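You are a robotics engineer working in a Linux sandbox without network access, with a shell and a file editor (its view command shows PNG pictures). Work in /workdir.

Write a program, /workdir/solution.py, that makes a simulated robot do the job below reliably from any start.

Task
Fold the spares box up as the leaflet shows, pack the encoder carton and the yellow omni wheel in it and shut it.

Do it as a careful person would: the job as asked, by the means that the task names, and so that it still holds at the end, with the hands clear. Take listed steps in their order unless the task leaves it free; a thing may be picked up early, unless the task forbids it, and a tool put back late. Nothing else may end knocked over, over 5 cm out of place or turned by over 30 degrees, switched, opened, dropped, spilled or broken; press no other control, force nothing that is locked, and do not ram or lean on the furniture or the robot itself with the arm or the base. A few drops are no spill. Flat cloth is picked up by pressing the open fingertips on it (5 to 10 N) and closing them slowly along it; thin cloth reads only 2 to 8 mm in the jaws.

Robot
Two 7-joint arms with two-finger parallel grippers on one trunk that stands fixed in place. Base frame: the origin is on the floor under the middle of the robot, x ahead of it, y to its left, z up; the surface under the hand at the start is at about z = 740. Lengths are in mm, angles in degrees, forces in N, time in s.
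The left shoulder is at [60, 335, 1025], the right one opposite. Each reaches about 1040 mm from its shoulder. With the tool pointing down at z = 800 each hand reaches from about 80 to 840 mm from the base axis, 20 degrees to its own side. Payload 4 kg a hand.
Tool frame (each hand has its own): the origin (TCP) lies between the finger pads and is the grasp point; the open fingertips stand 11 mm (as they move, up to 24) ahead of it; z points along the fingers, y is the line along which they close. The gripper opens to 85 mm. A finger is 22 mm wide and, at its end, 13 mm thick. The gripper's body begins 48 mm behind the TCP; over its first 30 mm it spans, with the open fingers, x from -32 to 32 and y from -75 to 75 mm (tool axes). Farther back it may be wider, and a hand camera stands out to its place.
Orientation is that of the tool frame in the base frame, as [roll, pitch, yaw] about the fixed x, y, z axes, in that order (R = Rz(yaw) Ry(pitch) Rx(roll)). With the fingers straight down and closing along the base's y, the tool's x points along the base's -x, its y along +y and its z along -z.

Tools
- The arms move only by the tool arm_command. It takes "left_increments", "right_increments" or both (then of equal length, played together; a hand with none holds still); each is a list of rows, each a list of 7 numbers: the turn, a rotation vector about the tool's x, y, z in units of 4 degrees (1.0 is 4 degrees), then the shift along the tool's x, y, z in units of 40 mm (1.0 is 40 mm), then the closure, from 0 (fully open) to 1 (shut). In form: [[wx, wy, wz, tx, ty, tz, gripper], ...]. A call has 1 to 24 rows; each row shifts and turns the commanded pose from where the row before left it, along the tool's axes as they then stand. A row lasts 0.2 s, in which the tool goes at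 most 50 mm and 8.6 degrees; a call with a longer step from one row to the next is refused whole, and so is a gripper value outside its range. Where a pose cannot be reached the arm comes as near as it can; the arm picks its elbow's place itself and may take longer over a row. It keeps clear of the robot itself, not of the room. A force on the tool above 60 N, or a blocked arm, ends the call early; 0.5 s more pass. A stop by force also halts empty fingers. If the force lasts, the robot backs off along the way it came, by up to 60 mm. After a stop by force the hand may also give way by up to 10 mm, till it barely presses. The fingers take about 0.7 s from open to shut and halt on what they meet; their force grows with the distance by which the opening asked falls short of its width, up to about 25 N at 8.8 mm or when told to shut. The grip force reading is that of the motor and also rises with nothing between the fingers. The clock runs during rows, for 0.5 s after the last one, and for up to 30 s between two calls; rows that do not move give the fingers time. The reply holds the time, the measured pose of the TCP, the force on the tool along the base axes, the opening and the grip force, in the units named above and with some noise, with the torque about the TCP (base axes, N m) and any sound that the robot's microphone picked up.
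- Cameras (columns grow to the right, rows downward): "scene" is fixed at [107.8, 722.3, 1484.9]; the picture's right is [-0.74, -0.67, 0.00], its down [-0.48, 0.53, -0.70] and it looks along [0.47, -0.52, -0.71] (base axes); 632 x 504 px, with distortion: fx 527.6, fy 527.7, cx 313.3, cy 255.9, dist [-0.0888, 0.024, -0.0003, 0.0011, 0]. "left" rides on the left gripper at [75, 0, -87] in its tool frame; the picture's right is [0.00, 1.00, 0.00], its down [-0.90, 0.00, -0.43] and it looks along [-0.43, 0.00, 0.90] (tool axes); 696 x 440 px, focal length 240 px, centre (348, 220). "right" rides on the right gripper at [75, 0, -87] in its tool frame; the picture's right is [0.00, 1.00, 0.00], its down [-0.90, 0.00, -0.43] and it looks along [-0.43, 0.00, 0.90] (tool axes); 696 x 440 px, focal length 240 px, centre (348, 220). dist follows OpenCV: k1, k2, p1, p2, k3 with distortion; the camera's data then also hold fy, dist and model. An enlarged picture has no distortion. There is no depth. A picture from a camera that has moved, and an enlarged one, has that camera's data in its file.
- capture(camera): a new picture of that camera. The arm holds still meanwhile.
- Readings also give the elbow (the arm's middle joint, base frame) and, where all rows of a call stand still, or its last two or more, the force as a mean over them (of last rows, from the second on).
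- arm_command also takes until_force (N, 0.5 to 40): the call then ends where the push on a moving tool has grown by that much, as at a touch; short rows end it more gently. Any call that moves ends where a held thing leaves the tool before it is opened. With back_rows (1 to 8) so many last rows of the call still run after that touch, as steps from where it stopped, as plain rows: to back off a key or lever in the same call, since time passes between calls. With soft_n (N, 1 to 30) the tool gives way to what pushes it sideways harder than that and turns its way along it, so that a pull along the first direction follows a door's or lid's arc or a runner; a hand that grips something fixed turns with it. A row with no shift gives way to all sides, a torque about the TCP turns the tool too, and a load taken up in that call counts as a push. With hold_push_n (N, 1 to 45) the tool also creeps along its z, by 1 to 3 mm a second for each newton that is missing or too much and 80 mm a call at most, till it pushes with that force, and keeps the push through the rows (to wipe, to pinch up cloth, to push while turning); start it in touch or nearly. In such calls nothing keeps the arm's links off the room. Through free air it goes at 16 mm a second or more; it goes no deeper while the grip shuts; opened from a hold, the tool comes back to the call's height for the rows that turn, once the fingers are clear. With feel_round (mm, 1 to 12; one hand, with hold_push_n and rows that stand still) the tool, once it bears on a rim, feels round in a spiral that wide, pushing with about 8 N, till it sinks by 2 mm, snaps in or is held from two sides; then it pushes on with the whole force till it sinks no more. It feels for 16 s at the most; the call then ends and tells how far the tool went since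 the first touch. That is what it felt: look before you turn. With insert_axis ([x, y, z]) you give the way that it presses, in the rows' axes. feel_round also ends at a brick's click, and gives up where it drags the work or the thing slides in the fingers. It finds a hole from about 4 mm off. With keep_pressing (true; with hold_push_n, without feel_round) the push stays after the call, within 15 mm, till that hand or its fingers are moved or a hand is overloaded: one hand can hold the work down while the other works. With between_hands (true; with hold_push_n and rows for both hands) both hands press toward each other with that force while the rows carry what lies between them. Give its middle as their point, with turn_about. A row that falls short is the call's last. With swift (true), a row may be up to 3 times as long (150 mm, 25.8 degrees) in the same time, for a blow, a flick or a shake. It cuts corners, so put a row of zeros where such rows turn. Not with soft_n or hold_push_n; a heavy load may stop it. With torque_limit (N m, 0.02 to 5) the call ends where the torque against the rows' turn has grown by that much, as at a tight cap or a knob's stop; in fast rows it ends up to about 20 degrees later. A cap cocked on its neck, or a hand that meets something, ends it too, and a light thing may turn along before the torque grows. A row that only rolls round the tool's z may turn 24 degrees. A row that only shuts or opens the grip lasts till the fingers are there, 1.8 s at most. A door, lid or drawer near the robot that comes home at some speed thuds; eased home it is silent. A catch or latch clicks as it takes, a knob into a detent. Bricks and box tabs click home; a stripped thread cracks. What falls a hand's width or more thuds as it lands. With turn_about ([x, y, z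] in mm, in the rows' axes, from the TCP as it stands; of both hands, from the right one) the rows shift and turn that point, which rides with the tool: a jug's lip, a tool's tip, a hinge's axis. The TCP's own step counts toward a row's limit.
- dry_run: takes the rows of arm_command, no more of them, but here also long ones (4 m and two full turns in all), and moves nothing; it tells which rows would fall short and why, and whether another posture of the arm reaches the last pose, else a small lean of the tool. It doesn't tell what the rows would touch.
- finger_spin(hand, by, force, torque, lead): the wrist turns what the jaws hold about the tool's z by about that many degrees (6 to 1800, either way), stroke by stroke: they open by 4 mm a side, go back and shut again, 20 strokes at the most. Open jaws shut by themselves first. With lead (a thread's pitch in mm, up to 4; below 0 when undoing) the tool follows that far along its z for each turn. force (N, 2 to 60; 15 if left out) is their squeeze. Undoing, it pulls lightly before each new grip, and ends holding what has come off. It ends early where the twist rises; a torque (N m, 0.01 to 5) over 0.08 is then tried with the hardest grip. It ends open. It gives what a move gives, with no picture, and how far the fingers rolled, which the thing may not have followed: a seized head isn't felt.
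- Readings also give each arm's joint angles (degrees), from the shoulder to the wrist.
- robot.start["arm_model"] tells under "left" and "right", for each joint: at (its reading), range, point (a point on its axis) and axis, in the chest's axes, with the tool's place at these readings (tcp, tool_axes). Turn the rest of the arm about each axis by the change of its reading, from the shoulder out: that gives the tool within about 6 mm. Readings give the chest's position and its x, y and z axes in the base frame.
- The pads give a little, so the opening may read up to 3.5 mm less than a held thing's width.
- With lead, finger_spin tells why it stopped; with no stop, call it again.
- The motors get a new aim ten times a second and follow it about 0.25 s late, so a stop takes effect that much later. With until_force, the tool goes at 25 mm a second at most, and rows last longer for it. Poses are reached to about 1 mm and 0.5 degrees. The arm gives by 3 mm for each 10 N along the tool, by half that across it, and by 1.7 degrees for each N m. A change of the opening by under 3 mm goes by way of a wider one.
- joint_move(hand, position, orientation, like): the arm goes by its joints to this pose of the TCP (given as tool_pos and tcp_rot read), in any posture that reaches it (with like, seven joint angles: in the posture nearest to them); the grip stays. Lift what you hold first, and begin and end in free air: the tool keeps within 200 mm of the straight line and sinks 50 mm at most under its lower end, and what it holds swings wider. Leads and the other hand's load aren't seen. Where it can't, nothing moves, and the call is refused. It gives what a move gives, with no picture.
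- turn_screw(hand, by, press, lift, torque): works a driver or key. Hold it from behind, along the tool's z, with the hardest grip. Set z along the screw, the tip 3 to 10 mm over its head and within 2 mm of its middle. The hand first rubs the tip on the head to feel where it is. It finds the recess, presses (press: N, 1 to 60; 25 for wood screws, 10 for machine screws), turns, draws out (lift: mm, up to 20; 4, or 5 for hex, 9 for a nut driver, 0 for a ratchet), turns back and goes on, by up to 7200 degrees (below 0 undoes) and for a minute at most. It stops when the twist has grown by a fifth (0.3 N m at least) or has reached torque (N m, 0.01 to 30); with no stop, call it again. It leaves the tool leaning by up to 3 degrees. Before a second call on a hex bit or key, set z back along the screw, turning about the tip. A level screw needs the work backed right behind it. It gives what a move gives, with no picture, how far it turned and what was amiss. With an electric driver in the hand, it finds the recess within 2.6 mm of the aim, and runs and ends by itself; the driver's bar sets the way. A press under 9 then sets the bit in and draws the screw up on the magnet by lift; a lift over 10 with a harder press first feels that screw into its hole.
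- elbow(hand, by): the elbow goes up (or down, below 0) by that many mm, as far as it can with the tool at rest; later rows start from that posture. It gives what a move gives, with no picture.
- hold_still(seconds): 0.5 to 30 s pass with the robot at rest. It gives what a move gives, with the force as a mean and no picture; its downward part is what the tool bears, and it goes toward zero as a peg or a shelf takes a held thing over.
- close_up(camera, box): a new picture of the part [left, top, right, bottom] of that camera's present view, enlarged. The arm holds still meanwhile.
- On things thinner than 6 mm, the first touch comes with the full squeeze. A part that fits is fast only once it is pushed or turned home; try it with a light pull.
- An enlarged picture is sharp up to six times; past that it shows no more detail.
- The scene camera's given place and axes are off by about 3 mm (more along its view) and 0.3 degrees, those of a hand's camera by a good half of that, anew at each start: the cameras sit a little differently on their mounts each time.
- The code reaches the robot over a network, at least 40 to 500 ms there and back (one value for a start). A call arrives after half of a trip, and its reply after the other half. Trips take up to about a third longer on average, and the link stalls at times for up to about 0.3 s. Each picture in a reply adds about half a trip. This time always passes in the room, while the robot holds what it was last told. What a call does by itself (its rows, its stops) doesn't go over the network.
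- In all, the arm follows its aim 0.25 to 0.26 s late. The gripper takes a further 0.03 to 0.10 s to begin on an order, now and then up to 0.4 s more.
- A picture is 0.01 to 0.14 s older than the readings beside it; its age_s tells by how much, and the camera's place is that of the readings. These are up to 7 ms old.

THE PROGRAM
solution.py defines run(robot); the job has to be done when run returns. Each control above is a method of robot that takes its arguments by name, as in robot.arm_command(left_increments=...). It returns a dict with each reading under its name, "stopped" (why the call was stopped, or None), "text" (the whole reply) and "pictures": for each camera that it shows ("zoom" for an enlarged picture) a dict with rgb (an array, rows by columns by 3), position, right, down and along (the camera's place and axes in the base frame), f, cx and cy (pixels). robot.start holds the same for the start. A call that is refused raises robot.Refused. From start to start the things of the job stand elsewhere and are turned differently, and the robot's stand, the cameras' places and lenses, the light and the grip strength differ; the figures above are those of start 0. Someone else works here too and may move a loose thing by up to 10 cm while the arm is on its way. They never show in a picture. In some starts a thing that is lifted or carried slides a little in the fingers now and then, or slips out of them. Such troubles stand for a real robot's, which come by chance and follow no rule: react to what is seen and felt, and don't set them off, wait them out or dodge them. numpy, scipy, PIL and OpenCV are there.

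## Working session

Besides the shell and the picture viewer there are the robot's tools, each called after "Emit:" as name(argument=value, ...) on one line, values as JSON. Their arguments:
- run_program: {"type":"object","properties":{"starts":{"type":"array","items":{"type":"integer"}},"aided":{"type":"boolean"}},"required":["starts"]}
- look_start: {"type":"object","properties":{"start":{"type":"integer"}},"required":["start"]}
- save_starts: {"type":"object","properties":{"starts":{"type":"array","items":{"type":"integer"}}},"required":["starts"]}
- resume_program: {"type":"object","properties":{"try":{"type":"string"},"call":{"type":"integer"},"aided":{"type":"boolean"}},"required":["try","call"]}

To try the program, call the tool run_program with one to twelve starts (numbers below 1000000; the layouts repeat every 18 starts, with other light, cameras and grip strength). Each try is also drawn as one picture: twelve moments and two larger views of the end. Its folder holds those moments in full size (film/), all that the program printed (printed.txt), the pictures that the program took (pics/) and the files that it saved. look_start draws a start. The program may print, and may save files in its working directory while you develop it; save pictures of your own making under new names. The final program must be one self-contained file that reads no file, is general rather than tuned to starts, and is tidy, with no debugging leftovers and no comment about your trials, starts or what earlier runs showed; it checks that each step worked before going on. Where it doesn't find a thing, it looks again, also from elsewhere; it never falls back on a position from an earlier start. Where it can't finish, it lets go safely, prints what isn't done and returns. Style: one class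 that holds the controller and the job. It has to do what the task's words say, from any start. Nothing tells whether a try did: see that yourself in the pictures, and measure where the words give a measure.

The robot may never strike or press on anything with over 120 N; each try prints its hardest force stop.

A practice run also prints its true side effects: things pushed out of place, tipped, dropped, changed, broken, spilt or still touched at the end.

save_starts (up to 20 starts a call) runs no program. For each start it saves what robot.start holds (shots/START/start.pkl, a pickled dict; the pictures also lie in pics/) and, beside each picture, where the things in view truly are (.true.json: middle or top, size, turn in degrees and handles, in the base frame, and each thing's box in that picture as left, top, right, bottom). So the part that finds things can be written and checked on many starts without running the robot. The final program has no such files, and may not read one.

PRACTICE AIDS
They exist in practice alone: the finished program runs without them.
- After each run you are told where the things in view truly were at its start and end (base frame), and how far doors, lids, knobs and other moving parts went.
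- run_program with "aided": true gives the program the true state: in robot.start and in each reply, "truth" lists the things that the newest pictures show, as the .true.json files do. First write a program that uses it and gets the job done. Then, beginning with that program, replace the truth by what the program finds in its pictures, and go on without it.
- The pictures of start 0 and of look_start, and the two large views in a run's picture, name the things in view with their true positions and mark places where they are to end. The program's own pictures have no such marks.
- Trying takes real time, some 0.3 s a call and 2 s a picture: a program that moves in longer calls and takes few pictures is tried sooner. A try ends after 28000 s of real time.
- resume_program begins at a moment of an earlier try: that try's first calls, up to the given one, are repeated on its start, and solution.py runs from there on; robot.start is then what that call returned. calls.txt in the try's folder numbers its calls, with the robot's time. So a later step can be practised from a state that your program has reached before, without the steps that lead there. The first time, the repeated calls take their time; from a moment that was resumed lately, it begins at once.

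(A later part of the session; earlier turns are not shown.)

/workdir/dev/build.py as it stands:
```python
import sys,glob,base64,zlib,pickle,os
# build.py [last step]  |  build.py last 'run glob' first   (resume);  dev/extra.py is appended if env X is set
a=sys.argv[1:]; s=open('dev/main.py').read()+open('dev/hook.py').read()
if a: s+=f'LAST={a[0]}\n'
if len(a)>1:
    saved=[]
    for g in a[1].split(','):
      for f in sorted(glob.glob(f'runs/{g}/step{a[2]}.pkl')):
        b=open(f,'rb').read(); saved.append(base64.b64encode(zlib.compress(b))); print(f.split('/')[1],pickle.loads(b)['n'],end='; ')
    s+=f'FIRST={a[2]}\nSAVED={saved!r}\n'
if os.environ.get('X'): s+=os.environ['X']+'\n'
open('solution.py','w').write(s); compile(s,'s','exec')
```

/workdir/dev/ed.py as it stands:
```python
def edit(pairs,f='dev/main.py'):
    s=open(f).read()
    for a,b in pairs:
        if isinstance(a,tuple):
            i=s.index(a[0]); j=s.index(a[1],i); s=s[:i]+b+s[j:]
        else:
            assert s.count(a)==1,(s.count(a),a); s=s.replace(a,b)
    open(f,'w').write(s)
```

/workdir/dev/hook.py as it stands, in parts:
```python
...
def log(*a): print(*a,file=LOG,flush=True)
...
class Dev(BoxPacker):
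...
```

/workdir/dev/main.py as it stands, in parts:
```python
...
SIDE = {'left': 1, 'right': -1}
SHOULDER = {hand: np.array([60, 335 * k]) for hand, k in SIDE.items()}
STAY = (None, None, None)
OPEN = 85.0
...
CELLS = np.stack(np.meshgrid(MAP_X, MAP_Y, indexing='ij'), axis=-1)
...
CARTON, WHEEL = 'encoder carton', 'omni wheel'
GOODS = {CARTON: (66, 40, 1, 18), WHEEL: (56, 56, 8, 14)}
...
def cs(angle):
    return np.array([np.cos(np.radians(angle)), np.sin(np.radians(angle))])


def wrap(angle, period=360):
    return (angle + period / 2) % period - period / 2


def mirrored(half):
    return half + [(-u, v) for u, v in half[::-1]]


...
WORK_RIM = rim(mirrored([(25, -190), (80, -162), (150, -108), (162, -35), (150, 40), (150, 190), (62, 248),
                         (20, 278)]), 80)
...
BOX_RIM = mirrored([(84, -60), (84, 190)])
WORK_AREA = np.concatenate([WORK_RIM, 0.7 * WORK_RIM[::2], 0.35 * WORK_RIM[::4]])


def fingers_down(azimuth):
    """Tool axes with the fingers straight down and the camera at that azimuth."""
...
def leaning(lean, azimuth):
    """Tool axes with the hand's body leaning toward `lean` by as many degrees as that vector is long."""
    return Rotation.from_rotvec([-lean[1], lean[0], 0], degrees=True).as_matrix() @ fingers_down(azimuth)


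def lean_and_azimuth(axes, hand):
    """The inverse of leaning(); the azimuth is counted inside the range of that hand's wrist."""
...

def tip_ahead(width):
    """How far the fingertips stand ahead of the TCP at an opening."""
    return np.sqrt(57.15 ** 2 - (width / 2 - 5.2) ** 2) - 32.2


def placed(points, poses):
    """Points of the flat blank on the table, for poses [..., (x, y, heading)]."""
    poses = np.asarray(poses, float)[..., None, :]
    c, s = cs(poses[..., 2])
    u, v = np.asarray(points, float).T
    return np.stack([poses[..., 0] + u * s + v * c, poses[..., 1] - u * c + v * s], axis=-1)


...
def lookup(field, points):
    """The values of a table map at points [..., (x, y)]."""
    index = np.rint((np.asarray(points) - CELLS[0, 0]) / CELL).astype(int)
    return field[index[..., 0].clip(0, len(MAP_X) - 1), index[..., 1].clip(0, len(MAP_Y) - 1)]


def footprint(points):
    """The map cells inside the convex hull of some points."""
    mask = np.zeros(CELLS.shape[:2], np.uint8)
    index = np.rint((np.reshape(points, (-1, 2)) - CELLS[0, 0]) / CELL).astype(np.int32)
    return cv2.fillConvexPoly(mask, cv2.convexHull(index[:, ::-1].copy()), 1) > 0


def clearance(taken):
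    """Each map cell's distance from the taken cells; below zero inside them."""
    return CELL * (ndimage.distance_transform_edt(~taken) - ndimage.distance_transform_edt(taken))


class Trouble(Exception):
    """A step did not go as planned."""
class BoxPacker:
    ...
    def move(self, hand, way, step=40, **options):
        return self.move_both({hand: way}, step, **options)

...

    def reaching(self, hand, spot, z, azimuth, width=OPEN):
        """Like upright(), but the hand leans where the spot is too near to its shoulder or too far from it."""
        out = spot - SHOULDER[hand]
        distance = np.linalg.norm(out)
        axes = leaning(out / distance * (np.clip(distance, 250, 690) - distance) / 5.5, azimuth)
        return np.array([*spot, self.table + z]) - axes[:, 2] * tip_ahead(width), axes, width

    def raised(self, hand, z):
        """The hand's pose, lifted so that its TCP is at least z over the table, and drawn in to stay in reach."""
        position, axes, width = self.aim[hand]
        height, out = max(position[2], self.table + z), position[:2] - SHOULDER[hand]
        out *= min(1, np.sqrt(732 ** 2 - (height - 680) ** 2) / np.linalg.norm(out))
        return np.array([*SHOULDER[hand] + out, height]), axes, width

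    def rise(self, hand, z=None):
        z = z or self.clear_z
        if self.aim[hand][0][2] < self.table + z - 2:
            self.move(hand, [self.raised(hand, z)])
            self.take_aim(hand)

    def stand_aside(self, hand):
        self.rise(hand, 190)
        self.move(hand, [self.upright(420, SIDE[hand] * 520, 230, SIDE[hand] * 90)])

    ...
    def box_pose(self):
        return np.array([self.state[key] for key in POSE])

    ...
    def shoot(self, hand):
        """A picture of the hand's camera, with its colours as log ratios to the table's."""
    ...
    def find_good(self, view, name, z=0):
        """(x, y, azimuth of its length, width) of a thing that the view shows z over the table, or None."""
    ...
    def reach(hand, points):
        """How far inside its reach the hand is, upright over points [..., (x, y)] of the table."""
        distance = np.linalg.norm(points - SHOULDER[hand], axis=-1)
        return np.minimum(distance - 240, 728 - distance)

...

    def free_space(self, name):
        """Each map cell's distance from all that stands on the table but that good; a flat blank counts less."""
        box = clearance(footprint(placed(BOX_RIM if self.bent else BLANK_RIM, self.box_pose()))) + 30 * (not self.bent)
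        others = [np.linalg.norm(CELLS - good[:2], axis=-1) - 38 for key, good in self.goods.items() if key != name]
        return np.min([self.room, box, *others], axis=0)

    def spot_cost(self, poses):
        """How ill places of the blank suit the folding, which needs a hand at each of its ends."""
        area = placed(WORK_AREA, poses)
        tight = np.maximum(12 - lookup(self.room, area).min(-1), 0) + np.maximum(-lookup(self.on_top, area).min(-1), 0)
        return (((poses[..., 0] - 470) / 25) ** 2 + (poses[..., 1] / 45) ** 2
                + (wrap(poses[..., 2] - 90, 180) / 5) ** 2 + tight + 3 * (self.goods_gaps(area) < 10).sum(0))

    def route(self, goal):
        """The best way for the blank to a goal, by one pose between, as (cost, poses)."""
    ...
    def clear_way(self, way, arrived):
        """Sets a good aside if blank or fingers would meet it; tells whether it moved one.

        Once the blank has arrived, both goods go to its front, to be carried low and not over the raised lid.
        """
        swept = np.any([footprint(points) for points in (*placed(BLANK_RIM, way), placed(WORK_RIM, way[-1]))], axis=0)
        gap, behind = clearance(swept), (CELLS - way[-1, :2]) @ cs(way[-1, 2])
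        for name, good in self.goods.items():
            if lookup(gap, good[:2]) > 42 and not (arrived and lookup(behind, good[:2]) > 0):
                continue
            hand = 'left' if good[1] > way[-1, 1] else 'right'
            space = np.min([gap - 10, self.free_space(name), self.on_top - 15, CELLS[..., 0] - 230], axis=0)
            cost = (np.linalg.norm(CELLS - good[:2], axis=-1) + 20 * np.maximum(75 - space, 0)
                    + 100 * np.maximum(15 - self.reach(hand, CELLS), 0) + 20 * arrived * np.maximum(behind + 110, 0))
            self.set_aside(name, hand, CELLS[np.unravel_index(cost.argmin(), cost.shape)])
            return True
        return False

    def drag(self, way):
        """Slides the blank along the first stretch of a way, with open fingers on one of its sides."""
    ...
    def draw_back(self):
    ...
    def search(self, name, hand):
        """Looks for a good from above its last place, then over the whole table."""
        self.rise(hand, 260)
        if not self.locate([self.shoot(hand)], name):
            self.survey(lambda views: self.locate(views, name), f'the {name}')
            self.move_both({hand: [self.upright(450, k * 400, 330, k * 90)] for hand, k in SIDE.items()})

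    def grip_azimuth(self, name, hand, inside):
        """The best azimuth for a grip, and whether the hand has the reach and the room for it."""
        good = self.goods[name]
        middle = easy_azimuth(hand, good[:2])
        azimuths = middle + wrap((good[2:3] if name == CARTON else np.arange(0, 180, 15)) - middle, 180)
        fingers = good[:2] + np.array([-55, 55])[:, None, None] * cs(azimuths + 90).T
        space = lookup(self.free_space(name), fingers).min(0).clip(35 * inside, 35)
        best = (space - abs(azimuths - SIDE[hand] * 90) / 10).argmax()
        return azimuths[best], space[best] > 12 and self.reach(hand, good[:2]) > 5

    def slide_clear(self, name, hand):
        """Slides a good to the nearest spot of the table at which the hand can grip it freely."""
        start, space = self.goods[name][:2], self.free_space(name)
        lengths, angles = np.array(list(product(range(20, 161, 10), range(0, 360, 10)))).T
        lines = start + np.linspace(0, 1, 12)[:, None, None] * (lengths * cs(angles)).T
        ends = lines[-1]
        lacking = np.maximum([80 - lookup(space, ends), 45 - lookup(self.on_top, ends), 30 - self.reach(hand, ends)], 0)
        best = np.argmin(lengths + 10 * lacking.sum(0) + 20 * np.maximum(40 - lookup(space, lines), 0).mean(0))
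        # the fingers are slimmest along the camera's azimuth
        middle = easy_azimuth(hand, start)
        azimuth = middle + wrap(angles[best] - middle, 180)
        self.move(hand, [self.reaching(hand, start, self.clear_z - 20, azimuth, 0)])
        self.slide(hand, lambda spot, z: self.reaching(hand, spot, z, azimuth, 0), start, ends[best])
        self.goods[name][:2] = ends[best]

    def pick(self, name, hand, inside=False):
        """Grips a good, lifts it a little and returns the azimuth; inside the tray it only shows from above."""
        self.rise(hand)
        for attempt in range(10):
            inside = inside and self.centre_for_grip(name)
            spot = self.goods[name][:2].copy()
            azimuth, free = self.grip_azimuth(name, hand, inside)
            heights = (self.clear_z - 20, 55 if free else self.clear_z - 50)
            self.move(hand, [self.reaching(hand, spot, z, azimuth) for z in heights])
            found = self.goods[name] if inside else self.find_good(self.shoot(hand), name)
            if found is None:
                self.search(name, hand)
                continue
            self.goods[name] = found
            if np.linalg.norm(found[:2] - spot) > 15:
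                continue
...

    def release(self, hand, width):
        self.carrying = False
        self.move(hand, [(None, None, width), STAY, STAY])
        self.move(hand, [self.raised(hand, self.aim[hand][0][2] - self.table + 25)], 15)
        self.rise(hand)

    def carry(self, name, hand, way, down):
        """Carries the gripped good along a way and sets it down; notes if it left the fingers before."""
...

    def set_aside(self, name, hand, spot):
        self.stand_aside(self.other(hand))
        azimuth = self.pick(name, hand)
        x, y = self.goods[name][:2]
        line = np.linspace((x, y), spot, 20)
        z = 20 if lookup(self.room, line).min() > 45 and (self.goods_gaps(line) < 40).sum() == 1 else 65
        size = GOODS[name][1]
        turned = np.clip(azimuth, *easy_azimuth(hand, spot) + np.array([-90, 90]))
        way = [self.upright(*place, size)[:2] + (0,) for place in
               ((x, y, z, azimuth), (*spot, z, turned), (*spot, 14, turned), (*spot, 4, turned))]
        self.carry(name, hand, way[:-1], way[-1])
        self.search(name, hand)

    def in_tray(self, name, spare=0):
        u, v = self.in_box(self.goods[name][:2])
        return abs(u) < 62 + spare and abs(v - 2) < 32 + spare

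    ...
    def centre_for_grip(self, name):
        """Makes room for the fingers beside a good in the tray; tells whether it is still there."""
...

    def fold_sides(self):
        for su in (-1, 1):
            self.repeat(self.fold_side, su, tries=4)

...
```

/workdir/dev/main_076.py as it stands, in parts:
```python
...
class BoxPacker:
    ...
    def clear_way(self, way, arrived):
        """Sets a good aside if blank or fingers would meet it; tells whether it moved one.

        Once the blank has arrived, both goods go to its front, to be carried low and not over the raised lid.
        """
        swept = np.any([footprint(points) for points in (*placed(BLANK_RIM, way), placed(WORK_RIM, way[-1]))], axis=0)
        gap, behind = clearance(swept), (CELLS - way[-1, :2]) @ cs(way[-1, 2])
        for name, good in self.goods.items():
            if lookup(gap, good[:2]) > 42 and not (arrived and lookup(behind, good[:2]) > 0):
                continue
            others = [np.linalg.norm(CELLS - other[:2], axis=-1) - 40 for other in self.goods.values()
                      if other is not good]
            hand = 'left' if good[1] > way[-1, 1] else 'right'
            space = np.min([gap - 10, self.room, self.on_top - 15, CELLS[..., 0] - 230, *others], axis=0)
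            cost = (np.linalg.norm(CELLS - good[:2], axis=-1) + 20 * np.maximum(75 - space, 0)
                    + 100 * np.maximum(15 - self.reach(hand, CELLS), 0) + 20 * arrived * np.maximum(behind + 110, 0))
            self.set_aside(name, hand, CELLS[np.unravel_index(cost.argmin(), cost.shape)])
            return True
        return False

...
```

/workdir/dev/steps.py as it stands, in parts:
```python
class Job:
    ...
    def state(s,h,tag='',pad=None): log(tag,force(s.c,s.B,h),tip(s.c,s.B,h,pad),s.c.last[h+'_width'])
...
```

Emit:
run_program(starts=[104,3,13,16], aided=true)

```text
start 104: the program ran to its end; ended at 266 s after 136 calls; force stops 0; side effects: none; picture: runs/078_start104/film.png
truly, at the start (base frame, mm): spares box middle [404.0, -97.0, 741.0], turned 48.0 degrees; encoder carton middle [551.0, 135.0, 749.0], turned 69.0 degrees; spares box inside top [402.0, -96.0, 743.0], turned 48.0 degrees; yellow omni wheel middle [343.0, -319.0, 748.0], turned -135.0 degrees; spares box right side middle [474.0, -19.0, 741.0], turned to -0.0 degrees (shut 90.0, open 0.0); spares box right back ear middle [414.0, 34.0, 741.0], turned to 0.0 degrees (shut 90.0, open 0.0); spares box right front ear middle [535.0, -73.0, 741.0], turned to -0.0 degrees (shut 90.0, open 0.0); leaflet middle [800.0, 31.0, 873.0], turned -86.0 degrees; spares box right lid wing middle [348.0, 78.0, 741.0], turned to 0.0 degrees (shut 90.0, open 0.0); orange ball middle [669.0, -292.0, 765.0], turned 64.0 degrees; spares box left front ear middle [395.0, -230.0, 741.0], turned to -0.0 degrees (shut 90.0, open 0.0); ball dish middle [669.0, -292.0, 749.0], turned -119.0 degrees; spares box back wall middle [344.0, -44.0, 741.0], turned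 to -0.0 degrees (shut 90.0, open 0.0); spares box inner wall middle [503.0, -186.0, 741.0], turned to -0.0 degrees (shut 90.0, open 0.0); spares box front wall middle [463.0, -150.0, 741.0], turned to -0.0 degrees (shut 90.0, open 0.0); spares box wall top middle [483.0, -168.0, 741.0], turned to -0.0 degrees (shut 90.0, open 0.0)
truly, at the end (base frame, mm): spares box middle [468.0, -21.0, 741.0], turned 0.0 degrees; encoder carton middle [308.0, -223.0, 749.0], turned 70.0 degrees; spares box inside top [468.0, -19.0, 743.0], turned 0.0 degrees; yellow omni wheel middle [342.0, -315.0, 748.0], turned -136.0 degrees; spares box lid flap middle [468.0, 205.0, 742.0], turned to -0.0 degrees (shut 90.0, open 0.0); orange ball middle [669.0, -292.0, 765.0], turned 64.0 degrees; ball dish middle [669.0, -292.0, 749.0], turned -119.0 degrees; spares box inner wall middle [467.0, -154.0, 742.0], turned to -0.0 degrees (shut 90.0, open 0.0)
truly, parts that move: spares box right side turns from 90 (shut) to 0 (open) degrees: -0 at the start, -0 to 0.1 on the way, 0.1 at the end; spares box right back ear turns from 90 (shut) to 0 (open) degrees: 0 at the start, 0 to 0.2 on the way, 0.2 at the end; spares box right front ear turns from 90 (shut) to 0 (open) degrees: -0 at the start, -0 to -0 on the way, 0 at the end; spares box right lid wing turns from 90 (shut) to 0 (open) degrees: 0 at the start, 0 to 0 on the way, 0 at the end; spares box left front ear turns from 90 (shut) to 0 (open) degrees: -0 at the start, -0 to 0.1 on the way, 0.1 at the end; spares box back wall turns from 90 (shut) to 0 (open) degrees: -0 at the start, -0 to -0 on the way, 0 at the end; spares box inner wall turns from 90 (shut) to 0 (open) degrees: -0 at the start, -0 to -0 on the way, -0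 at the end; spares box front wall turns from 90 (shut) to 0 (open) degrees: -0 at the start, -0 to -0 on the way, 0 at the end
The box is folded, packed and shut.

start 3: the program ran to its end; ended at 261 s after 157 calls; force stops 0; side effects: none; picture: runs/078_start3/film.png
truly, at the start (base frame, mm): spares box middle [471.0, 153.0, 741.0], turned -179.0 degrees; encoder carton middle [464.0, 374.0, 749.0], turned -167.0 degrees; spares box inside top [471.0, 151.0, 743.0], turned -179.0 degrees; yellow omni wheel middle [336.0, -240.0, 748.0], turned 156.0 degrees; spares box inner wall middle [468.0, 287.0, 741.0], turned to 0.0 degrees (shut 90.0, open 0.0); spares box right lid wing middle [381.0, -7.0, 741.0], turned to 0.0 degrees (shut 90.0, open 0.0); spares box wall top middle [468.0, 260.0, 741.0], turned to -0.0 degrees (shut 90.0, open 0.0); leaflet middle [714.0, 240.0, 873.0], turned -85.0 degrees; spares box left front ear middle [574.0, 238.0, 741.0], turned to -0.0 degrees (shut 90.0, open 0.0); spares box front wall middle [469.0, 233.0, 741.0], turned to -0.0 degrees (shut 90.0, open 0.0); spares box right back ear middle [368.0, 71.0, 741.0], turned to 0.0 degrees (shut 90.0, open 0.0); spares box lid middle [475.0, -2.0, 741.0], turned to -0.0 degrees (shut 90.0, open 0.0); spares box lid flap middle [477.0, -73.0, 741.0], turned to 0.0 degrees (shut 90.0, open 0.0); spares box back wall middle [473.0, 73.0, 741.0], turned to -0.0 degrees (shut 90.0, open 0.0); spares box right side middle [366.0, 150.0, 741.0], turned to -0.0 degrees (shut 90.0, open 0.0); spares box right front ear middle [364.0, 233.0, 741.0], turned to -0.0 degrees (shut 90.0, open 0.0)
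truly, at the end (base frame, mm): spares box middle [435.0, 45.0, 742.0], turned 176.0 degrees; encoder carton middle [463.0, 374.0, 749.0], turned -167.0 degrees; spares box inside top [434.0, 43.0, 743.0], turned 176.0 degrees; yellow omni wheel middle [323.0, 315.0, 748.0], turned 168.0 degrees; spares box inner wall middle [445.0, 178.0, 742.0], turned to -0.0 degrees (shut 90.0, open 0.0); spares box lid flap middle [417.0, -180.0, 741.0], turned to 0.0 degrees (shut 90.0, open 0.0); leaflet middle [714.0, 240.0, 873.0], turned -85.0 degrees; spares box wall top middle [443.0, 152.0, 742.0], turned to -0.0 degrees (shut 90.0, open 0.0)
truly, parts that move: spares box inner wall turns from 90 (shut) to 0 (open) degrees: 0 at the start, 0 to 0 on the way, -0 at the end; spares box right lid wing turns from 90 (shut) to 0 (open) degrees: 0 at the start, 0 to 0 on the way, 0 at the end; spares box wall top turns from 90 (shut) to 0 (open) degrees: -0 at the start, -0 to -0 on the way, -0 at the end; spares box left front ear turns from 90 (shut) to 0 (open) degrees: -0 at the start, -0 to 0.1 on the way, 0.1 at the end; spares box front wall turns from 90 (shut) to 0 (open) degrees: -0 at the start, -0 to -0 on the way, 0 at the end; spares box right back ear turns from 90 (shut) to 0 (open) degrees: 0 at the start, 0 to 0.1 on the way, 0.1 at the end; spares box lid turns from 90 (shut) to 0 (open) degrees: -0 at the start, -0 to -0 on the way, -0 at the end; spares box lid flap turns from 90 (shut) to 0 (open) degrees: 0 at the start, 0 to 0 on the way, 0 at the end
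The box is folded, packed and shut.

start 13: the program ran to its end; ended at 288 s after 161 calls; force stops 0; side effects: none; picture: runs/078_start13/film.png
truly, at the start (base frame, mm): spares box middle [492.0, 23.0, 741.0], turned -33.0 degrees; encoder carton middle [304.0, 183.0, 749.0], turned -110.0 degrees; spares box inside top [493.0, 25.0, 743.0], turned -33.0 degrees; yellow omni wheel middle [310.0, -202.0, 748.0], turned -61.0 degrees; spares box left lid wing middle [500.0, 207.0, 741.0], turned to 0.0 degrees (shut 90.0, open 0.0); spares box left back ear middle [448.0, 147.0, 741.0], turned to 0.0 degrees (shut 90.0, open 0.0); orange ball middle [539.0, -219.0, 765.0], turned 56.0 degrees; spares box lid middle [578.0, 153.0, 741.0], turned to -0.0 degrees (shut 90.0, open 0.0); spares box lid flap middle [616.0, 212.0, 741.0], turned to 0.0 degrees (shut 90.0, open 0.0); spares box inner wall middle [419.0, -88.0, 741.0], turned to 0.0 degrees (shut 90.0, open 0.0); spares box wall top middle [434.0, -66.0, 741.0], turned to -0.0 degrees (shut 90.0, open 0.0); ball dish middle [539.0, -219.0, 749.0], turned -127.0 degrees; spares box front wall middle [448.0, -44.0, 741.0], turned to -0.0 degrees (shut 90.0, open 0.0); spares box right front ear middle [535.0, -103.0, 741.0], turned to -0.0 degrees (shut 90.0, open 0.0); spares box back wall middle [536.0, 90.0, 741.0], turned to -0.0 degrees (shut 90.0, open 0.0); spares box left side middle [404.0, 81.0, 741.0], turned to -0.0 degrees (shut 90.0, open 0.0)
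truly, at the end (base frame, mm): spares box middle [460.0, 22.0, 742.0], turned 1.0 degrees; encoder carton middle [412.0, -264.0, 749.0], turned -108.0 degrees; spares box inside top [460.0, 24.0, 743.0], turned 1.0 degrees; yellow omni wheel middle [312.0, -199.0, 748.0], turned -59.0 degrees; spares box lid flap middle [457.0, 248.0, 741.0], turned to -0.0 degrees (shut 90.0, open 0.0); orange ball middle [539.0, -219.0, 765.0], turned 56.0 degrees; ball dish middle [539.0, -219.0, 749.0], turned -127.0 degrees; spares box lid middle [458.0, 177.0, 742.0], turned to -0.0 degrees (shut 90.0, open 0.0); spares box left lid wing middle [364.0, 179.0, 742.0], turned to 0.0 degrees (shut 90.0, open 0.0); spares box right lid wing middle [552.0, 181.0, 742.0], turned to -0.0 degrees (shut 90.0, open 0.0)
truly, parts that move: spares box left lid wing turns from 90 (shut) to 0 (open) degrees: 0 at the start, 0 to 0 on the way, 0 at the end; spares box left back ear turns from 90 (shut) to 0 (open) degrees: 0 at the start, 0 to 0.3 on the way, 0.2 at the end; spares box lid turns from 90 (shut) to 0 (open) degrees: -0 at the start, -0 to -0 on the way, -0 at the end; spares box lid flap turns from 90 (shut) to 0 (open) degrees: 0 at the start, 0 to 0 on the way, -0 at the end; spares box inner wall turns from 90 (shut) to 0 (open) degrees: 0 at the start, 0 to 0 on the way, -0 at the end; spares box wall top turns from 90 (shut) to 0 (open) degrees: -0 at the start, -0 to -0 on the way, -0 at the end; spares box front wall turns from 90 (shut) to 0 (open) degrees: -0 at the start, -0 to -0 on the way, 0 at the end; spares box right front ear turns from 90 (shut) to 0 (open) degrees: -0 at the start, -0 to 0.2 on the way, 0.2 at the end
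The box is folded, packed and shut.

start 16: the program ran to its end; ended at 242 s after 127 calls; force stops 0; side effects: none; picture: runs/078_start16/film.png
truly, at the start (base frame, mm): spares box middle [482.0, 30.0, 741.0], turned 9.0 degrees; encoder carton middle [577.0, 352.0, 749.0], turned -125.0 degrees; spares box inside top [482.0, 31.0, 743.0], turned 9.0 degrees; yellow omni wheel middle [664.0, -135.0, 748.0], turned -31.0 degrees; spares box inner wall middle [502.0, -102.0, 741.0], turned to 0.0 degrees (shut 90.0, open 0.0); spares box wall top middle [498.0, -76.0, 741.0], turned to -0.0 degrees (shut 90.0, open 0.0); spares box front wall middle [494.0, -50.0, 741.0], turned to -0.0 degrees (shut 90.0, open 0.0); spares box right front ear middle [599.0, -36.0, 741.0], turned to -0.0 degrees (shut 90.0, open 0.0); spares box left front ear middle [391.0, -67.0, 741.0], turned to -0.0 degrees (shut 90.0, open 0.0); spares box right side middle [586.0, 46.0, 741.0], turned to -0.0 degrees (shut 90.0, open 0.0); spares box left side middle [378.0, 14.0, 741.0], turned to -0.0 degrees (shut 90.0, open 0.0); orange ball middle [670.0, -280.0, 765.0], turned 106.0 degrees; spares box lid flap middle [448.0, 253.0, 741.0], turned to 0.0 degrees (shut 90.0, open 0.0); spares box back wall middle [470.0, 109.0, 741.0], turned to -0.0 degrees (shut 90.0, open 0.0); ball dish middle [670.0, -280.0, 749.0], turned -77.0 degrees; spares box right back ear middle [574.0, 124.0, 741.0], turned to 0.0 degrees (shut 90.0, open 0.0)
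truly, at the end (base frame, mm): spares box middle [499.0, 25.0, 742.0], turned -1.0 degrees; encoder carton middle [423.0, -236.0, 749.0], turned -121.0 degrees; spares box inside top [499.0, 27.0, 743.0], turned -1.0 degrees; yellow omni wheel middle [659.0, -135.0, 748.0], turned -35.0 degrees; spares box lid flap middle [502.0, 251.0, 742.0], turned to -0.0 degrees (shut 90.0, open 0.0); orange ball middle [670.0, -280.0, 765.0], turned 106.0 degrees; spares box left lid wing middle [407.0, 184.0, 742.0], turned to 0.0 degrees (shut 90.0, open 0.0); ball dish middle [670.0, -280.0, 749.0], turned -77.0 degrees; spares box lid middle [501.0, 181.0, 742.0], turned to -0.0 degrees (shut 90.0, open 0.0); spares box right lid wing middle [595.0, 182.0, 742.0], turned to -0.0 degrees (shut 90.0, open 0.0)
truly, parts that move: spares box inner wall turns from 90 (shut) to 0 (open) degrees: 0 at the start, 0 to 0 on the way, -0 at the end; spares box wall top turns from 90 (shut) to 0 (open) degrees: -0 at the start, -0 to -0 on the way, -0 at the end; spares box front wall turns from 90 (shut) to 0 (open) degrees: -0 at the start, -0 to -0 on the way, 0 at the end; spares box right front ear turns from 90 (shut) to 0 (open) degrees: -0 at the start, -0 to -0 on the way, 0 at the end; spares box left front ear turns from 90 (shut) to 0 (open) degrees: -0 at the start, -0 to 0.1 on the way, 0.1 at the end; spares box right side turns from 90 (shut) to 0 (open) degrees: -0 at the start, -0 to -0 on the way, -0 at the end; spares box left side turns from 90 (shut) to 0 (open) degrees: -0 at the start, -0 to -0 on the way, -0 at the end; spares box lid flap turns from 90 (shut) to 0 (open) degrees: 0 at the start, 0 to 0 on the way, -0 at the end
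The box is folded, packed and shut.
```

```bash
cd /workdir && cp dev/main_076.py solution.py; for r in runs/078_*; do echo "## $r"; grep -E "SHOVED|SLID|RESULT|TROUBLE|skip|reach" $r/log.txt | cut -c1-170; done
```

```text
## runs/078_start104
skip encoder carton shoulder
71 SHOVED other encoder carton [ 308.9 -221. ] -> [ 321.1 -253.8] [318.0, -242.0, 749.0] 69.0
86 RESULT encoder carton other off [-0.9 -2. ] other moved [0. 0.]
94 SHOVED shoulder omni wheel [ 344.  -315.7] -> [ 265. -335.] [317.0, -315.0, 748.0] -134.0
109 RESULT omni wheel shoulder off [0.  1.7] other moved [0. 0.]
117 SHOVED other omni wheel [ 343.4 -315. ] -> [ 331.5 -283.9] [333.0, -289.0, 748.0] -136.0
132 RESULT omni wheel other off [-1.4 -0. ] other moved [0. 0.]
## runs/078_start13
71 SHOVED shoulder encoder carton [ 411.1 -261. ] -> [ 265. -335.] [356.0, -287.0, 749.0] -107.0
84 RESULT encoder carton shoulder off [-0.1 -1. ] other moved [0. 0.]
92 SHOVED other encoder carton [ 412.1 -261.9] -> [ 367.4 -236.1] [382.0, -245.0, 749.0] -107.0
102 SLID encoder carton right [ 383.5 -243.8] -> [ 403.5 -278.4]
114 RESULT encoder carton other off [-0.1 -2.1] other moved [0. 0.]
123 SHOVED shoulder omni wheel [ 310.2 -203.2] -> [ 265. -335.] [301.0, -240.0, 748.0] -59.0
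136 RESULT omni wheel shoulder off [-0.2  2.2] other moved [0. 0.]
144 SHOVED other omni wheel [ 312.  -201.1] -> [ 356.3 -228.4] [322.0, -208.0, 748.0] -60.0
157 RESULT omni wheel other off [-0.   2.1] other moved [0. 0.]
## runs/078_start16
58 SHOVED shoulder encoder carton [ 421.2 -237.4] -> [ 365. -335.] [392.0, -291.0, 749.0] -124.0
73 RESULT encoder carton shoulder off [0.8 1.4] other moved [0. 0.]
83 SHOVED other encoder carton [ 422.  -236.2] -> [ 600.3 -161.5] [488.0, -211.0, 749.0] -122.0
98 RESULT encoder carton other off [1.  0.2] other moved [0. 0.]
skip omni wheel shoulder
108 SHOVED other omni wheel [ 661.2 -136. ] -> [ 483.5 -210.9] [625.0, -153.0, 748.0] -35.0
123 RESULT omni wheel other off [-2.2  1. ] other moved [0. 0.]
## runs/078_start3
skip encoder carton shoulder
82 SHOVED other encoder carton [463.5 374.9] -> [383.3 341.4] [408.0, 349.0, 749.0] -167.0
97 RESULT encoder carton other off [-0.5 -0.9] other moved [0. 0.]
105 SHOVED shoulder omni wheel [322.3 316.1] -> [265. 335.] [291.0, 327.0, 748.0] 171.0
115 SLID omni wheel left [291.3 328.4] -> [331.3 328.4]
129 RESULT omni wheel shoulder off [ 0.7 -1.1] other moved [0. 0.]
138 SHOVED other omni wheel [322.6 316.7] -> [401.4 349.5] [353.0, 328.0, 748.0] 168.0
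153 RESULT omni wheel other off [ 0.4 -1.7] other moved [0. 0.]
```

```bash
cd /workdir && cp dev/main_076.py dev/main.py && cat > /tmp/e.py <<'E'
import sys; sys.path.insert(0,'dev')
from ed import edit
edit([
("""WORK_AREA = np.concatenate([WORK_RIM, 0.7 * WORK_RIM[::2], 0.35 * WORK_RIM[::4]])
""", """WORK_AREA = np.concatenate([WORK_RIM, 0.7 * WORK_RIM[::2], 0.35 * WORK_RIM[::4]])
# what the box covers while its lid is raised
BOX_RIM = mirrored([(84, -60), (84, 190)])
"""),
("""def tip_ahead(width):""", '''def bearing(hand, spot):
    """The azimuth of a spot, seen from that hand's shoulder."""
    x, y = spot - SHOULDER[hand]
    return np.degrees(np.arctan2(y, x))


def easy_azimuth(hand, spot):
    """The azimuth from which the wrist can go a quarter turn each way, with the hand over that spot."""
    return SIDE[hand] * min(40, 55 + SIDE[hand] * bearing(hand, spot))


def tip_ahead(width):'''),
("""    def raised(self, hand, z):""", '''    def reaching(self, hand, spot, z, azimuth, width=OPEN):
        """Like upright(), but the hand leans where the spot is too near to its shoulder or too far from it."""
        distance = np.linalg.norm(spot - SHOULDER[hand])
        axes = leaning(cs(bearing(hand, spot)) * (np.clip(distance, 248, 695) - distance) / 5.5, azimuth)
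        return np.array([*spot, self.table + z]) - axes[:, 2] * tip_ahead(width), axes, width

    def raised(self, hand, z):'''),
("""    def spot_cost(self, poses):""", '''    def free_space(self, name):
        """Each map cell's distance from all that stands on the table, apart from that good and a flat blank."""
        others = [np.linalg.norm(CELLS - good[:2], axis=-1) - 38 for key, good in self.goods.items() if key != name]
        box = [clearance(footprint(placed(BOX_RIM, self.box_pose())))] if self.bent else []
        return np.min([self.room, *others, *box], axis=0)

    def free_spot(self, name, hand, gap=np.inf, surcharge=0):
        """The nearest spot at which the hand can grip a good freely; `gap` maps what else is in the way."""
        space = np.minimum(np.min([self.free_space(name), self.on_top - 15, CELLS[..., 0] - 230], axis=0), gap)
        cost = (np.linalg.norm(CELLS - self.goods[name][:2], axis=-1) + 20 * np.maximum(75 - space, 0)
                + 100 * np.maximum(15 - self.reach(hand, CELLS), 0) + surcharge)
        return CELLS[np.unravel_index(cost.argmin(), cost.shape)]

    def spot_cost(self, poses):'''),
(("""            others = [np.linalg.norm(CELLS - other[:2]""", """            return True
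        return False

    def drag"""), """            hand = 'left' if good[1] > way[-1, 1] else 'right'
            self.stand_aside(self.other(hand))
            self.pick(name, hand)
            self.put_down(name, hand, self.free_spot(name, hand, gap - 10, 20 * arrived * np.maximum(behind + 110, 0)))
            self.search(name, hand)
"""),
(("    def grip_azimuth(self", "    def release(self"), '''    def grip_azimuth(self, name, hand, inside):
        """The best azimuth for a grip, and whether that grip is upright and square, as the packing needs it."""
        spot, turns = self.goods[name][:2], np.arange(0, 180, 15)
        middle, upright = easy_azimuth(hand, spot), inside or self.reach(hand, spot) > 5
        azimuths = middle + wrap(turns + self.goods[name][2] * (name == CARTON) - middle, 180)
        fingers = spot + np.array([-55, 55])[:, None, None] * cs(azimuths + 90).T
        space = lookup(self.free_space(name), fingers).min(0).clip(35 if inside else None, 35)
        if not upright:
            # the fingers of a leaning hand stay level if they close across the lean
            liking = -abs(wrap(azimuths - bearing(hand, spot), 180)) / 4
        elif name == CARTON:
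            liking = 31 * (turns == 0) + 8 * (turns == 90)
        else:
            liking = -abs(azimuths - SIDE[hand] * 90) / 10
        best = (space + liking).argmax()
        return azimuths[best], upright and (name == WHEEL or best == 0)

    def grip(self, name, hand, azimuth, opening, widest):
        """Goes down on a good, shuts the fingers and lifts it a little; tells whether they hold it."""
        position, axes, _ = self.reaching(hand, self.goods[name][:2], 4, azimuth, GOODS[name][1])
        way = [(None, axes, opening), (position + (0, 0, 35), None, None), (position, None, None)]
        if not self.move(hand, way, until_force=6)['stopped']:
            self.move(hand, [(position, axes, 0)] + [STAY] * 4)
            self.carrying = True
            with suppress(Trouble):
                self.move(hand, [(position + (0, 0, 15), axes, 0), STAY], 10)
                if 12 < self.readings[hand + '_width'] < widest:
                    return True
        self.release(hand, opening)
        return False

    def pick(self, name, hand, inside=False):
        """Takes a good up squarely; one that lies hemmed in or out of easy reach goes to a free spot first."""
        size = GOODS[name][1]
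        self.rise(hand)
        for _ in range(8):
            inside = inside and self.centre_for_grip(name)
            spot, azimuth = self.goods[name][:2].copy(), self.grip_azimuth(name, hand, inside)[0]
            self.move(hand, [self.reaching(hand, spot, z, azimuth) for z in (self.clear_z - 20, 55)])
            # inside the tray a good only shows from higher up
            found = self.goods[name] if inside else self.find_good(self.shoot(hand), name)
            if found is None:
                self.search(name, hand)
                continue
            self.goods[name] = found
            if np.linalg.norm(found[:2] - spot) > 15:
                continue
            azimuth, square = self.grip_azimuth(name, hand, inside)
            if square and self.grip(name, hand, azimuth, min(size + (12 if inside else 30), OPEN), size + 6):
                return
            if not square and self.grip(name, hand, azimuth, OPEN, OPEN - 5):
                self.put_down(name, hand, self.free_spot(name, hand))
        raise Trouble(f'the {name} cannot be picked up')

'''),
(("    def set_aside(self", "    def in_tray(self"), '''    def put_down(self, name, hand, spot):
        """Takes the good that was just gripped to a spot of the table, low where the way is free."""
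        position, axes, _ = self.aim[hand]
        *lean, azimuth = lean_and_azimuth(axes, hand)
        turned = leaning(lean, np.clip(azimuth, *easy_azimuth(hand, spot) + np.array([-90, 90])))
        line = np.linspace(self.goods[name][:2], spot, 20)
        up = 0 if lookup(self.free_space(name), line).min() > 42 else 45
        way = [(position + (0, 0, up), axes, 0)] + [(position + (*spot - line[0], z), turned, 0) for z in (up, -5, -15)]
        self.carry(name, hand, way[:-1], way[-1])

'''),
])
E
python3 /tmp/e.py && awk 'length>120' dev/main.py
cat > dev/x_cramp.py <<'E'
def tr(s,name): return s.T.get(name) or s.T.get('yellow '+name)
def truth_xy(s,name): return np.array(tr(s,name)['centre'][:2],float)
def shove(s,name,to,tag,turn=0):
    """dev only: put a good somewhere awkward and half forget it"""
    old=s.goods[name].copy(); h='left' if (old[1]+to[1])/2>0 else 'right'
    s.stand_aside(s.other(h))
    s.pick(name,h); p,a,_=s.aim[h]; az=lean_and_azimuth(a,h)[2]; size=GOODS[name][1]
    if turn is not None:
        m=easy_azimuth(h,to); az=m+wrap(turn-m,180)
    way=[s.raised(h,90)]+[s.reaching(h,to,z,az,size)[:2]+(0,) for z in (65,14,4)]
    s.carry(name,h,way[:-1],way[-1]); s.rise(h,260); s.shoot(h)
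    return h
def push(s,name,to,tag):
    g=truth_xy(s,name); d=to-g; d/=np.linalg.norm(d); h='left' if (g[1]+to[1])/2>0 else 'right'
    m=easy_azimuth(h,g); az=m+wrap(np.degrees(np.arctan2(d[1],d[0]))+90-m,180)
    s.move(h,[s.raised(h,s.clear_z),s.reaching(h,g-60*d,s.clear_z-20,az,24),s.reaching(h,g-60*d,30,az,24)])
    s.move(h,[s.reaching(h,g-60*d,7,az,24),s.reaching(h,to-35*d,7,az,24),STAY,s.reaching(h,to-45*d,9,az,24),s.reaching(h,to-45*d,80,az,24)],10)
    s.rise(h,260); s.shoot(h)
def _pd(s,name,h,spot):
    a=s.goods[name].copy(); w=s.readings[h+'_width']; la=lean_and_azimuth(s.aim[h][1],h); BoxPacker.put_down(s,name,h,spot); log(s.n,'PUT',name,h,a[:3],'->',spot,'w',w,la,'dropped',s.dropped)
Dev.put_down=_pd
def trial(s,name,other,h,back,kind):
    t=tr(s,name); log(s.n,'SHOVED',kind,name,t['centre'],t['yaw'],'other',truth_xy(s,other),'reach',s.reach(h,truth_xy(s,name)))
    s.goods[name][:2]=truth_xy(s,name)+(40,30); before=truth_xy(s,other)
    try:
        s.pick(name,h); s.put_down(name,h,back); s.search(name,h); log(s.n,'RESULT',name,kind,'off',truth_xy(s,name)-back,'other moved',truth_xy(s,other)-before)
    except Trouble as t: log('TROUBLE',name,kind,t); s.draw_back()
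def flat_tests(s):
    rng=np.random.default_rng(int(abs(s.state['x']*100)))
    for name in GOODS:
        other=[n for n in GOODS if n!=name][0]
        for kind in ('shoulder','other'):
            g=s.goods[name].copy(); o=s.goods[other]; k=np.sign(o[1] if kind=='other' else g[1])
            if kind=='shoulder':
                y=k*335+k*40*np.sign(abs(335)-abs(o[1]))
                xs=np.arange(200,400,5.); ok=lookup(s.on_top,np.c_[xs,np.full(len(xs),y)])>32; to=np.array([xs[ok][0],y])
                if np.linalg.norm(to-o[:2])<100 or np.linalg.norm(to-SHOULDER['left' if k>0 else 'right'])>243: log('skip',name,kind,to); continue
                h=shove(s,name,to,kind,rng.uniform(0,180) if name==CARTON else 0)
            else:
                if np.sign(g[1])!=k: log('skip',name,kind); continue
                d=g[:2]-o[:2]; d/=np.linalg.norm(d); a=np.degrees(np.arctan2(d[1],d[0]))
                h=shove(s,name,o[:2]+d*95,kind,a+90+rng.uniform(-40,40)); push(s,name,o[:2]+d*(56 if name==CARTON else 60),kind)
                s.goods[other][:2]=truth_xy(s,other)
            trial(s,name,other,h,g[:2],kind)
flat_tests.__name__='fold_sides'
Dev.fold_sides=flat_tests
E
X="$(cat dev/x_cramp.py)" python3 dev/build.py 2
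```

```text
(no output)
```

Emit:
run_program(starts=[104,3,13], aided=true)

```text
start 104: the program ran to its end; ended at 345 s after 175 calls; force stops 0; side effects: none; picture: runs/079_start104/film.png
truly, at the start (base frame, mm): spares box middle [404.0, -97.0, 741.0], turned 48.0 degrees; encoder carton middle [551.0, 135.0, 749.0], turned 69.0 degrees; spares box inside top [402.0, -96.0, 743.0], turned 48.0 degrees; yellow omni wheel middle [343.0, -319.0, 748.0], turned -135.0 degrees; spares box right side middle [474.0, -19.0, 741.0], turned to -0.0 degrees (shut 90.0, open 0.0); spares box right back ear middle [414.0, 34.0, 741.0], turned to 0.0 degrees (shut 90.0, open 0.0); spares box right front ear middle [535.0, -73.0, 741.0], turned to -0.0 degrees (shut 90.0, open 0.0); leaflet middle [800.0, 31.0, 873.0], turned -86.0 degrees; spares box right lid wing middle [348.0, 78.0, 741.0], turned to 0.0 degrees (shut 90.0, open 0.0); orange ball middle [669.0, -292.0, 765.0], turned 64.0 degrees; spares box left front ear middle [395.0, -230.0, 741.0], turned to -0.0 degrees (shut 90.0, open 0.0); ball dish middle [669.0, -292.0, 749.0], turned -119.0 degrees; spares box back wall middle [344.0, -44.0, 741.0], turned to -0.0 degrees (shut 90.0, open 0.0); spares box inner wall middle [503.0, -186.0, 741.0], turned to -0.0 degrees (shut 90.0, open 0.0); spares box front wall middle [463.0, -150.0, 741.0], turned to -0.0 degrees (shut 90.0, open 0.0); spares box wall top middle [483.0, -168.0, 741.0], turned to -0.0 degrees (shut 90.0, open 0.0)
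truly, at the end (base frame, mm): spares box middle [467.0, -21.0, 742.0], turned 0.0 degrees; encoder carton middle [308.0, -220.0, 749.0], turned -158.0 degrees; spares box inside top [467.0, -19.0, 743.0], turned 0.0 degrees; yellow omni wheel middle [343.0, -316.0, 748.0], turned 77.0 degrees; spares box lid flap middle [467.0, 205.0, 741.0], turned to -0.0 degrees (shut 90.0, open 0.0); orange ball middle [669.0, -292.0, 765.0], turned 64.0 degrees; ball dish middle [669.0, -292.0, 749.0], turned -119.0 degrees; spares box inner wall middle [467.0, -155.0, 742.0], turned to -0.0 degrees (shut 90.0, open 0.0)
truly, parts that move: spares box right side turns from 90 (shut) to 0 (open) degrees: -0 at the start, -0 to 0.1 on the way, 0.1 at the end; spares box right back ear turns from 90 (shut) to 0 (open) degrees: 0 at the start, 0 to 0.1 on the way, 0.1 at the end; spares box right front ear turns from 90 (shut) to 0 (open) degrees: -0 at the start, -0 to -0 on the way, 0 at the end; spares box right lid wing turns from 90 (shut) to 0 (open) degrees: 0 at the start, 0 to 0 on the way, 0 at the end; spares box left front ear turns from 90 (shut) to 0 (open) degrees: -0 at the start, -0 to 0.1 on the way, 0.1 at the end; spares box back wall turns from 90 (shut) to 0 (open) degrees: -0 at the start, -0 to -0 on the way, 0 at the end; spares box inner wall turns from 90 (shut) to 0 (open) degrees: -0 at the start, -0 to -0 on the way, -0 at the end; spares box front wall turns from 90 (shut) to 0 (open) degrees: -0 at the start, -0 to -0 on the way, 0 at the end
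The box is folded, packed and shut.

start 3: the program ran to its end; ended at 283 s after 173 calls; force stops 0; side effects: none; picture: runs/079_start3/film.png
truly, at the start (base frame, mm): spares box middle [471.0, 153.0, 741.0], turned -179.0 degrees; encoder carton middle [464.0, 374.0, 749.0], turned -167.0 degrees; spares box inside top [471.0, 151.0, 743.0], turned -179.0 degrees; yellow omni wheel middle [336.0, -240.0, 748.0], turned 156.0 degrees; spares box inner wall middle [468.0, 287.0, 741.0], turned to 0.0 degrees (shut 90.0, open 0.0); spares box right lid wing middle [381.0, -7.0, 741.0], turned to 0.0 degrees (shut 90.0, open 0.0); spares box wall top middle [468.0, 260.0, 741.0], turned to -0.0 degrees (shut 90.0, open 0.0); leaflet middle [714.0, 240.0, 873.0], turned -85.0 degrees; spares box left front ear middle [574.0, 238.0, 741.0], turned to -0.0 degrees (shut 90.0, open 0.0); spares box front wall middle [469.0, 233.0, 741.0], turned to -0.0 degrees (shut 90.0, open 0.0); spares box right back ear middle [368.0, 71.0, 741.0], turned to 0.0 degrees (shut 90.0, open 0.0); spares box lid middle [475.0, -2.0, 741.0], turned to -0.0 degrees (shut 90.0, open 0.0); spares box lid flap middle [477.0, -73.0, 741.0], turned to 0.0 degrees (shut 90.0, open 0.0); spares box back wall middle [473.0, 73.0, 741.0], turned to -0.0 degrees (shut 90.0, open 0.0); spares box right side middle [366.0, 150.0, 741.0], turned to -0.0 degrees (shut 90.0, open 0.0); spares box right front ear middle [364.0, 233.0, 741.0], turned to -0.0 degrees (shut 90.0, open 0.0)
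truly, at the end (base frame, mm): spares box middle [431.0, 44.0, 742.0], turned 175.0 degrees; encoder carton middle [466.0, 375.0, 749.0], turned -69.0 degrees; spares box inside top [431.0, 42.0, 743.0], turned 175.0 degrees; yellow omni wheel middle [317.0, 322.0, 748.0], turned 68.0 degrees; spares box lid flap middle [413.0, -181.0, 742.0], turned to -0.0 degrees (shut 90.0, open 0.0); spares box inner wall middle [442.0, 177.0, 742.0], turned to -0.0 degrees (shut 90.0, open 0.0); leaflet middle [714.0, 240.0, 873.0], turned -85.0 degrees; spares box wall top middle [440.0, 151.0, 742.0], turned to -0.0 degrees (shut 90.0, open 0.0)
truly, parts that move: spares box inner wall turns from 90 (shut) to 0 (open) degrees: 0 at the start, 0 to 0 on the way, -0 at the end; spares box right lid wing turns from 90 (shut) to 0 (open) degrees: 0 at the start, 0 to 0 on the way, 0 at the end; spares box wall top turns from 90 (shut) to 0 (open) degrees: -0 at the start, -0 to -0 on the way, -0 at the end; spares box left front ear turns from 90 (shut) to 0 (open) degrees: -0 at the start, -0 to -0 on the way, 0 at the end; spares box front wall turns from 90 (shut) to 0 (open) degrees: -0 at the start, -0 to -0 on the way, 0 at the end; spares box right back ear turns from 90 (shut) to 0 (open) degrees: 0 at the start, 0 to 0.1 on the way, 0.1 at the end; spares box lid turns from 90 (shut) to 0 (open) degrees: -0 at the start, -0 to -0 on the way, -0 at the end; spares box lid flap turns from 90 (shut) to 0 (open) degrees: 0 at the start, 0 to 0 on the way, -0 at the end
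The box is folded, packed and shut.

start 13: the program ran to its end; ended at 340 s after 209 calls; force stops 0; side effects: none; picture: runs/079_start13/film.png
truly, at the start (base frame, mm): spares box middle [492.0, 23.0, 741.0], turned -33.0 degrees; encoder carton middle [304.0, 183.0, 749.0], turned -110.0 degrees; spares box inside top [493.0, 25.0, 743.0], turned -33.0 degrees; yellow omni wheel middle [310.0, -202.0, 748.0], turned -61.0 degrees; spares box left lid wing middle [500.0, 207.0, 741.0], turned to 0.0 degrees (shut 90.0, open 0.0); spares box left back ear middle [448.0, 147.0, 741.0], turned to 0.0 degrees (shut 90.0, open 0.0); orange ball middle [539.0, -219.0, 765.0], turned 56.0 degrees; spares box lid middle [578.0, 153.0, 741.0], turned to -0.0 degrees (shut 90.0, open 0.0); spares box lid flap middle [616.0, 212.0, 741.0], turned to 0.0 degrees (shut 90.0, open 0.0); spares box inner wall middle [419.0, -88.0, 741.0], turned to 0.0 degrees (shut 90.0, open 0.0); spares box wall top middle [434.0, -66.0, 741.0], turned to -0.0 degrees (shut 90.0, open 0.0); ball dish middle [539.0, -219.0, 749.0], turned -127.0 degrees; spares box front wall middle [448.0, -44.0, 741.0], turned to -0.0 degrees (shut 90.0, open 0.0); spares box right front ear middle [535.0, -103.0, 741.0], turned to -0.0 degrees (shut 90.0, open 0.0); spares box back wall middle [536.0, 90.0, 741.0], turned to -0.0 degrees (shut 90.0, open 0.0); spares box left side middle [404.0, 81.0, 741.0], turned to -0.0 degrees (shut 90.0, open 0.0)
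truly, at the end (base frame, mm): spares box middle [456.0, 27.0, 741.0], turned -4.0 degrees; encoder carton middle [414.0, -264.0, 749.0], turned -116.0 degrees; spares box inside top [456.0, 29.0, 743.0], turned -4.0 degrees; yellow omni wheel middle [311.0, -202.0, 748.0], turned 7.0 degrees; spares box lid flap middle [473.0, 252.0, 742.0], turned to -0.0 degrees (shut 90.0, open 0.0); orange ball middle [539.0, -219.0, 765.0], turned 56.0 degrees; ball dish middle [539.0, -219.0, 749.0], turned -127.0 degrees; spares box left lid wing middle [374.0, 192.0, 742.0], turned to 0.0 degrees (shut 90.0, open 0.0); spares box lid middle [468.0, 182.0, 742.0], turned to -0.0 degrees (shut 90.0, open 0.0); spares box right lid wing middle [562.0, 178.0, 742.0], turned to 0.0 degrees (shut 90.0, open 0.0)
truly, parts that move: spares box left lid wing turns from 90 (shut) to 0 (open) degrees: 0 at the start, 0 to 0 on the way, 0 at the end; spares box left back ear turns from 90 (shut) to 0 (open) degrees: 0 at the start, 0 to 0.2 on the way, 0.2 at the end; spares box lid turns from 90 (shut) to 0 (open) degrees: -0 at the start, -0 to -0 on the way, -0 at the end; spares box lid flap turns from 90 (shut) to 0 (open) degrees: 0 at the start, 0 to 0 on the way, -0 at the end; spares box inner wall turns from 90 (shut) to 0 (open) degrees: 0 at the start, 0 to 0 on the way, 0 at the end; spares box wall top turns from 90 (shut) to 0 (open) degrees: -0 at the start, -0 to -0 on the way, 0 at the end; spares box front wall turns from 90 (shut) to 0 (open) degrees: -0 at the start, -0 to 0.2 on the way, 0.2 at the end; spares box right front ear turns from 90 (shut) to 0 (open) degrees: -0 at the start, -0 to -0 on the way, 0 at the end
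The box is folded, packed and shut.
```

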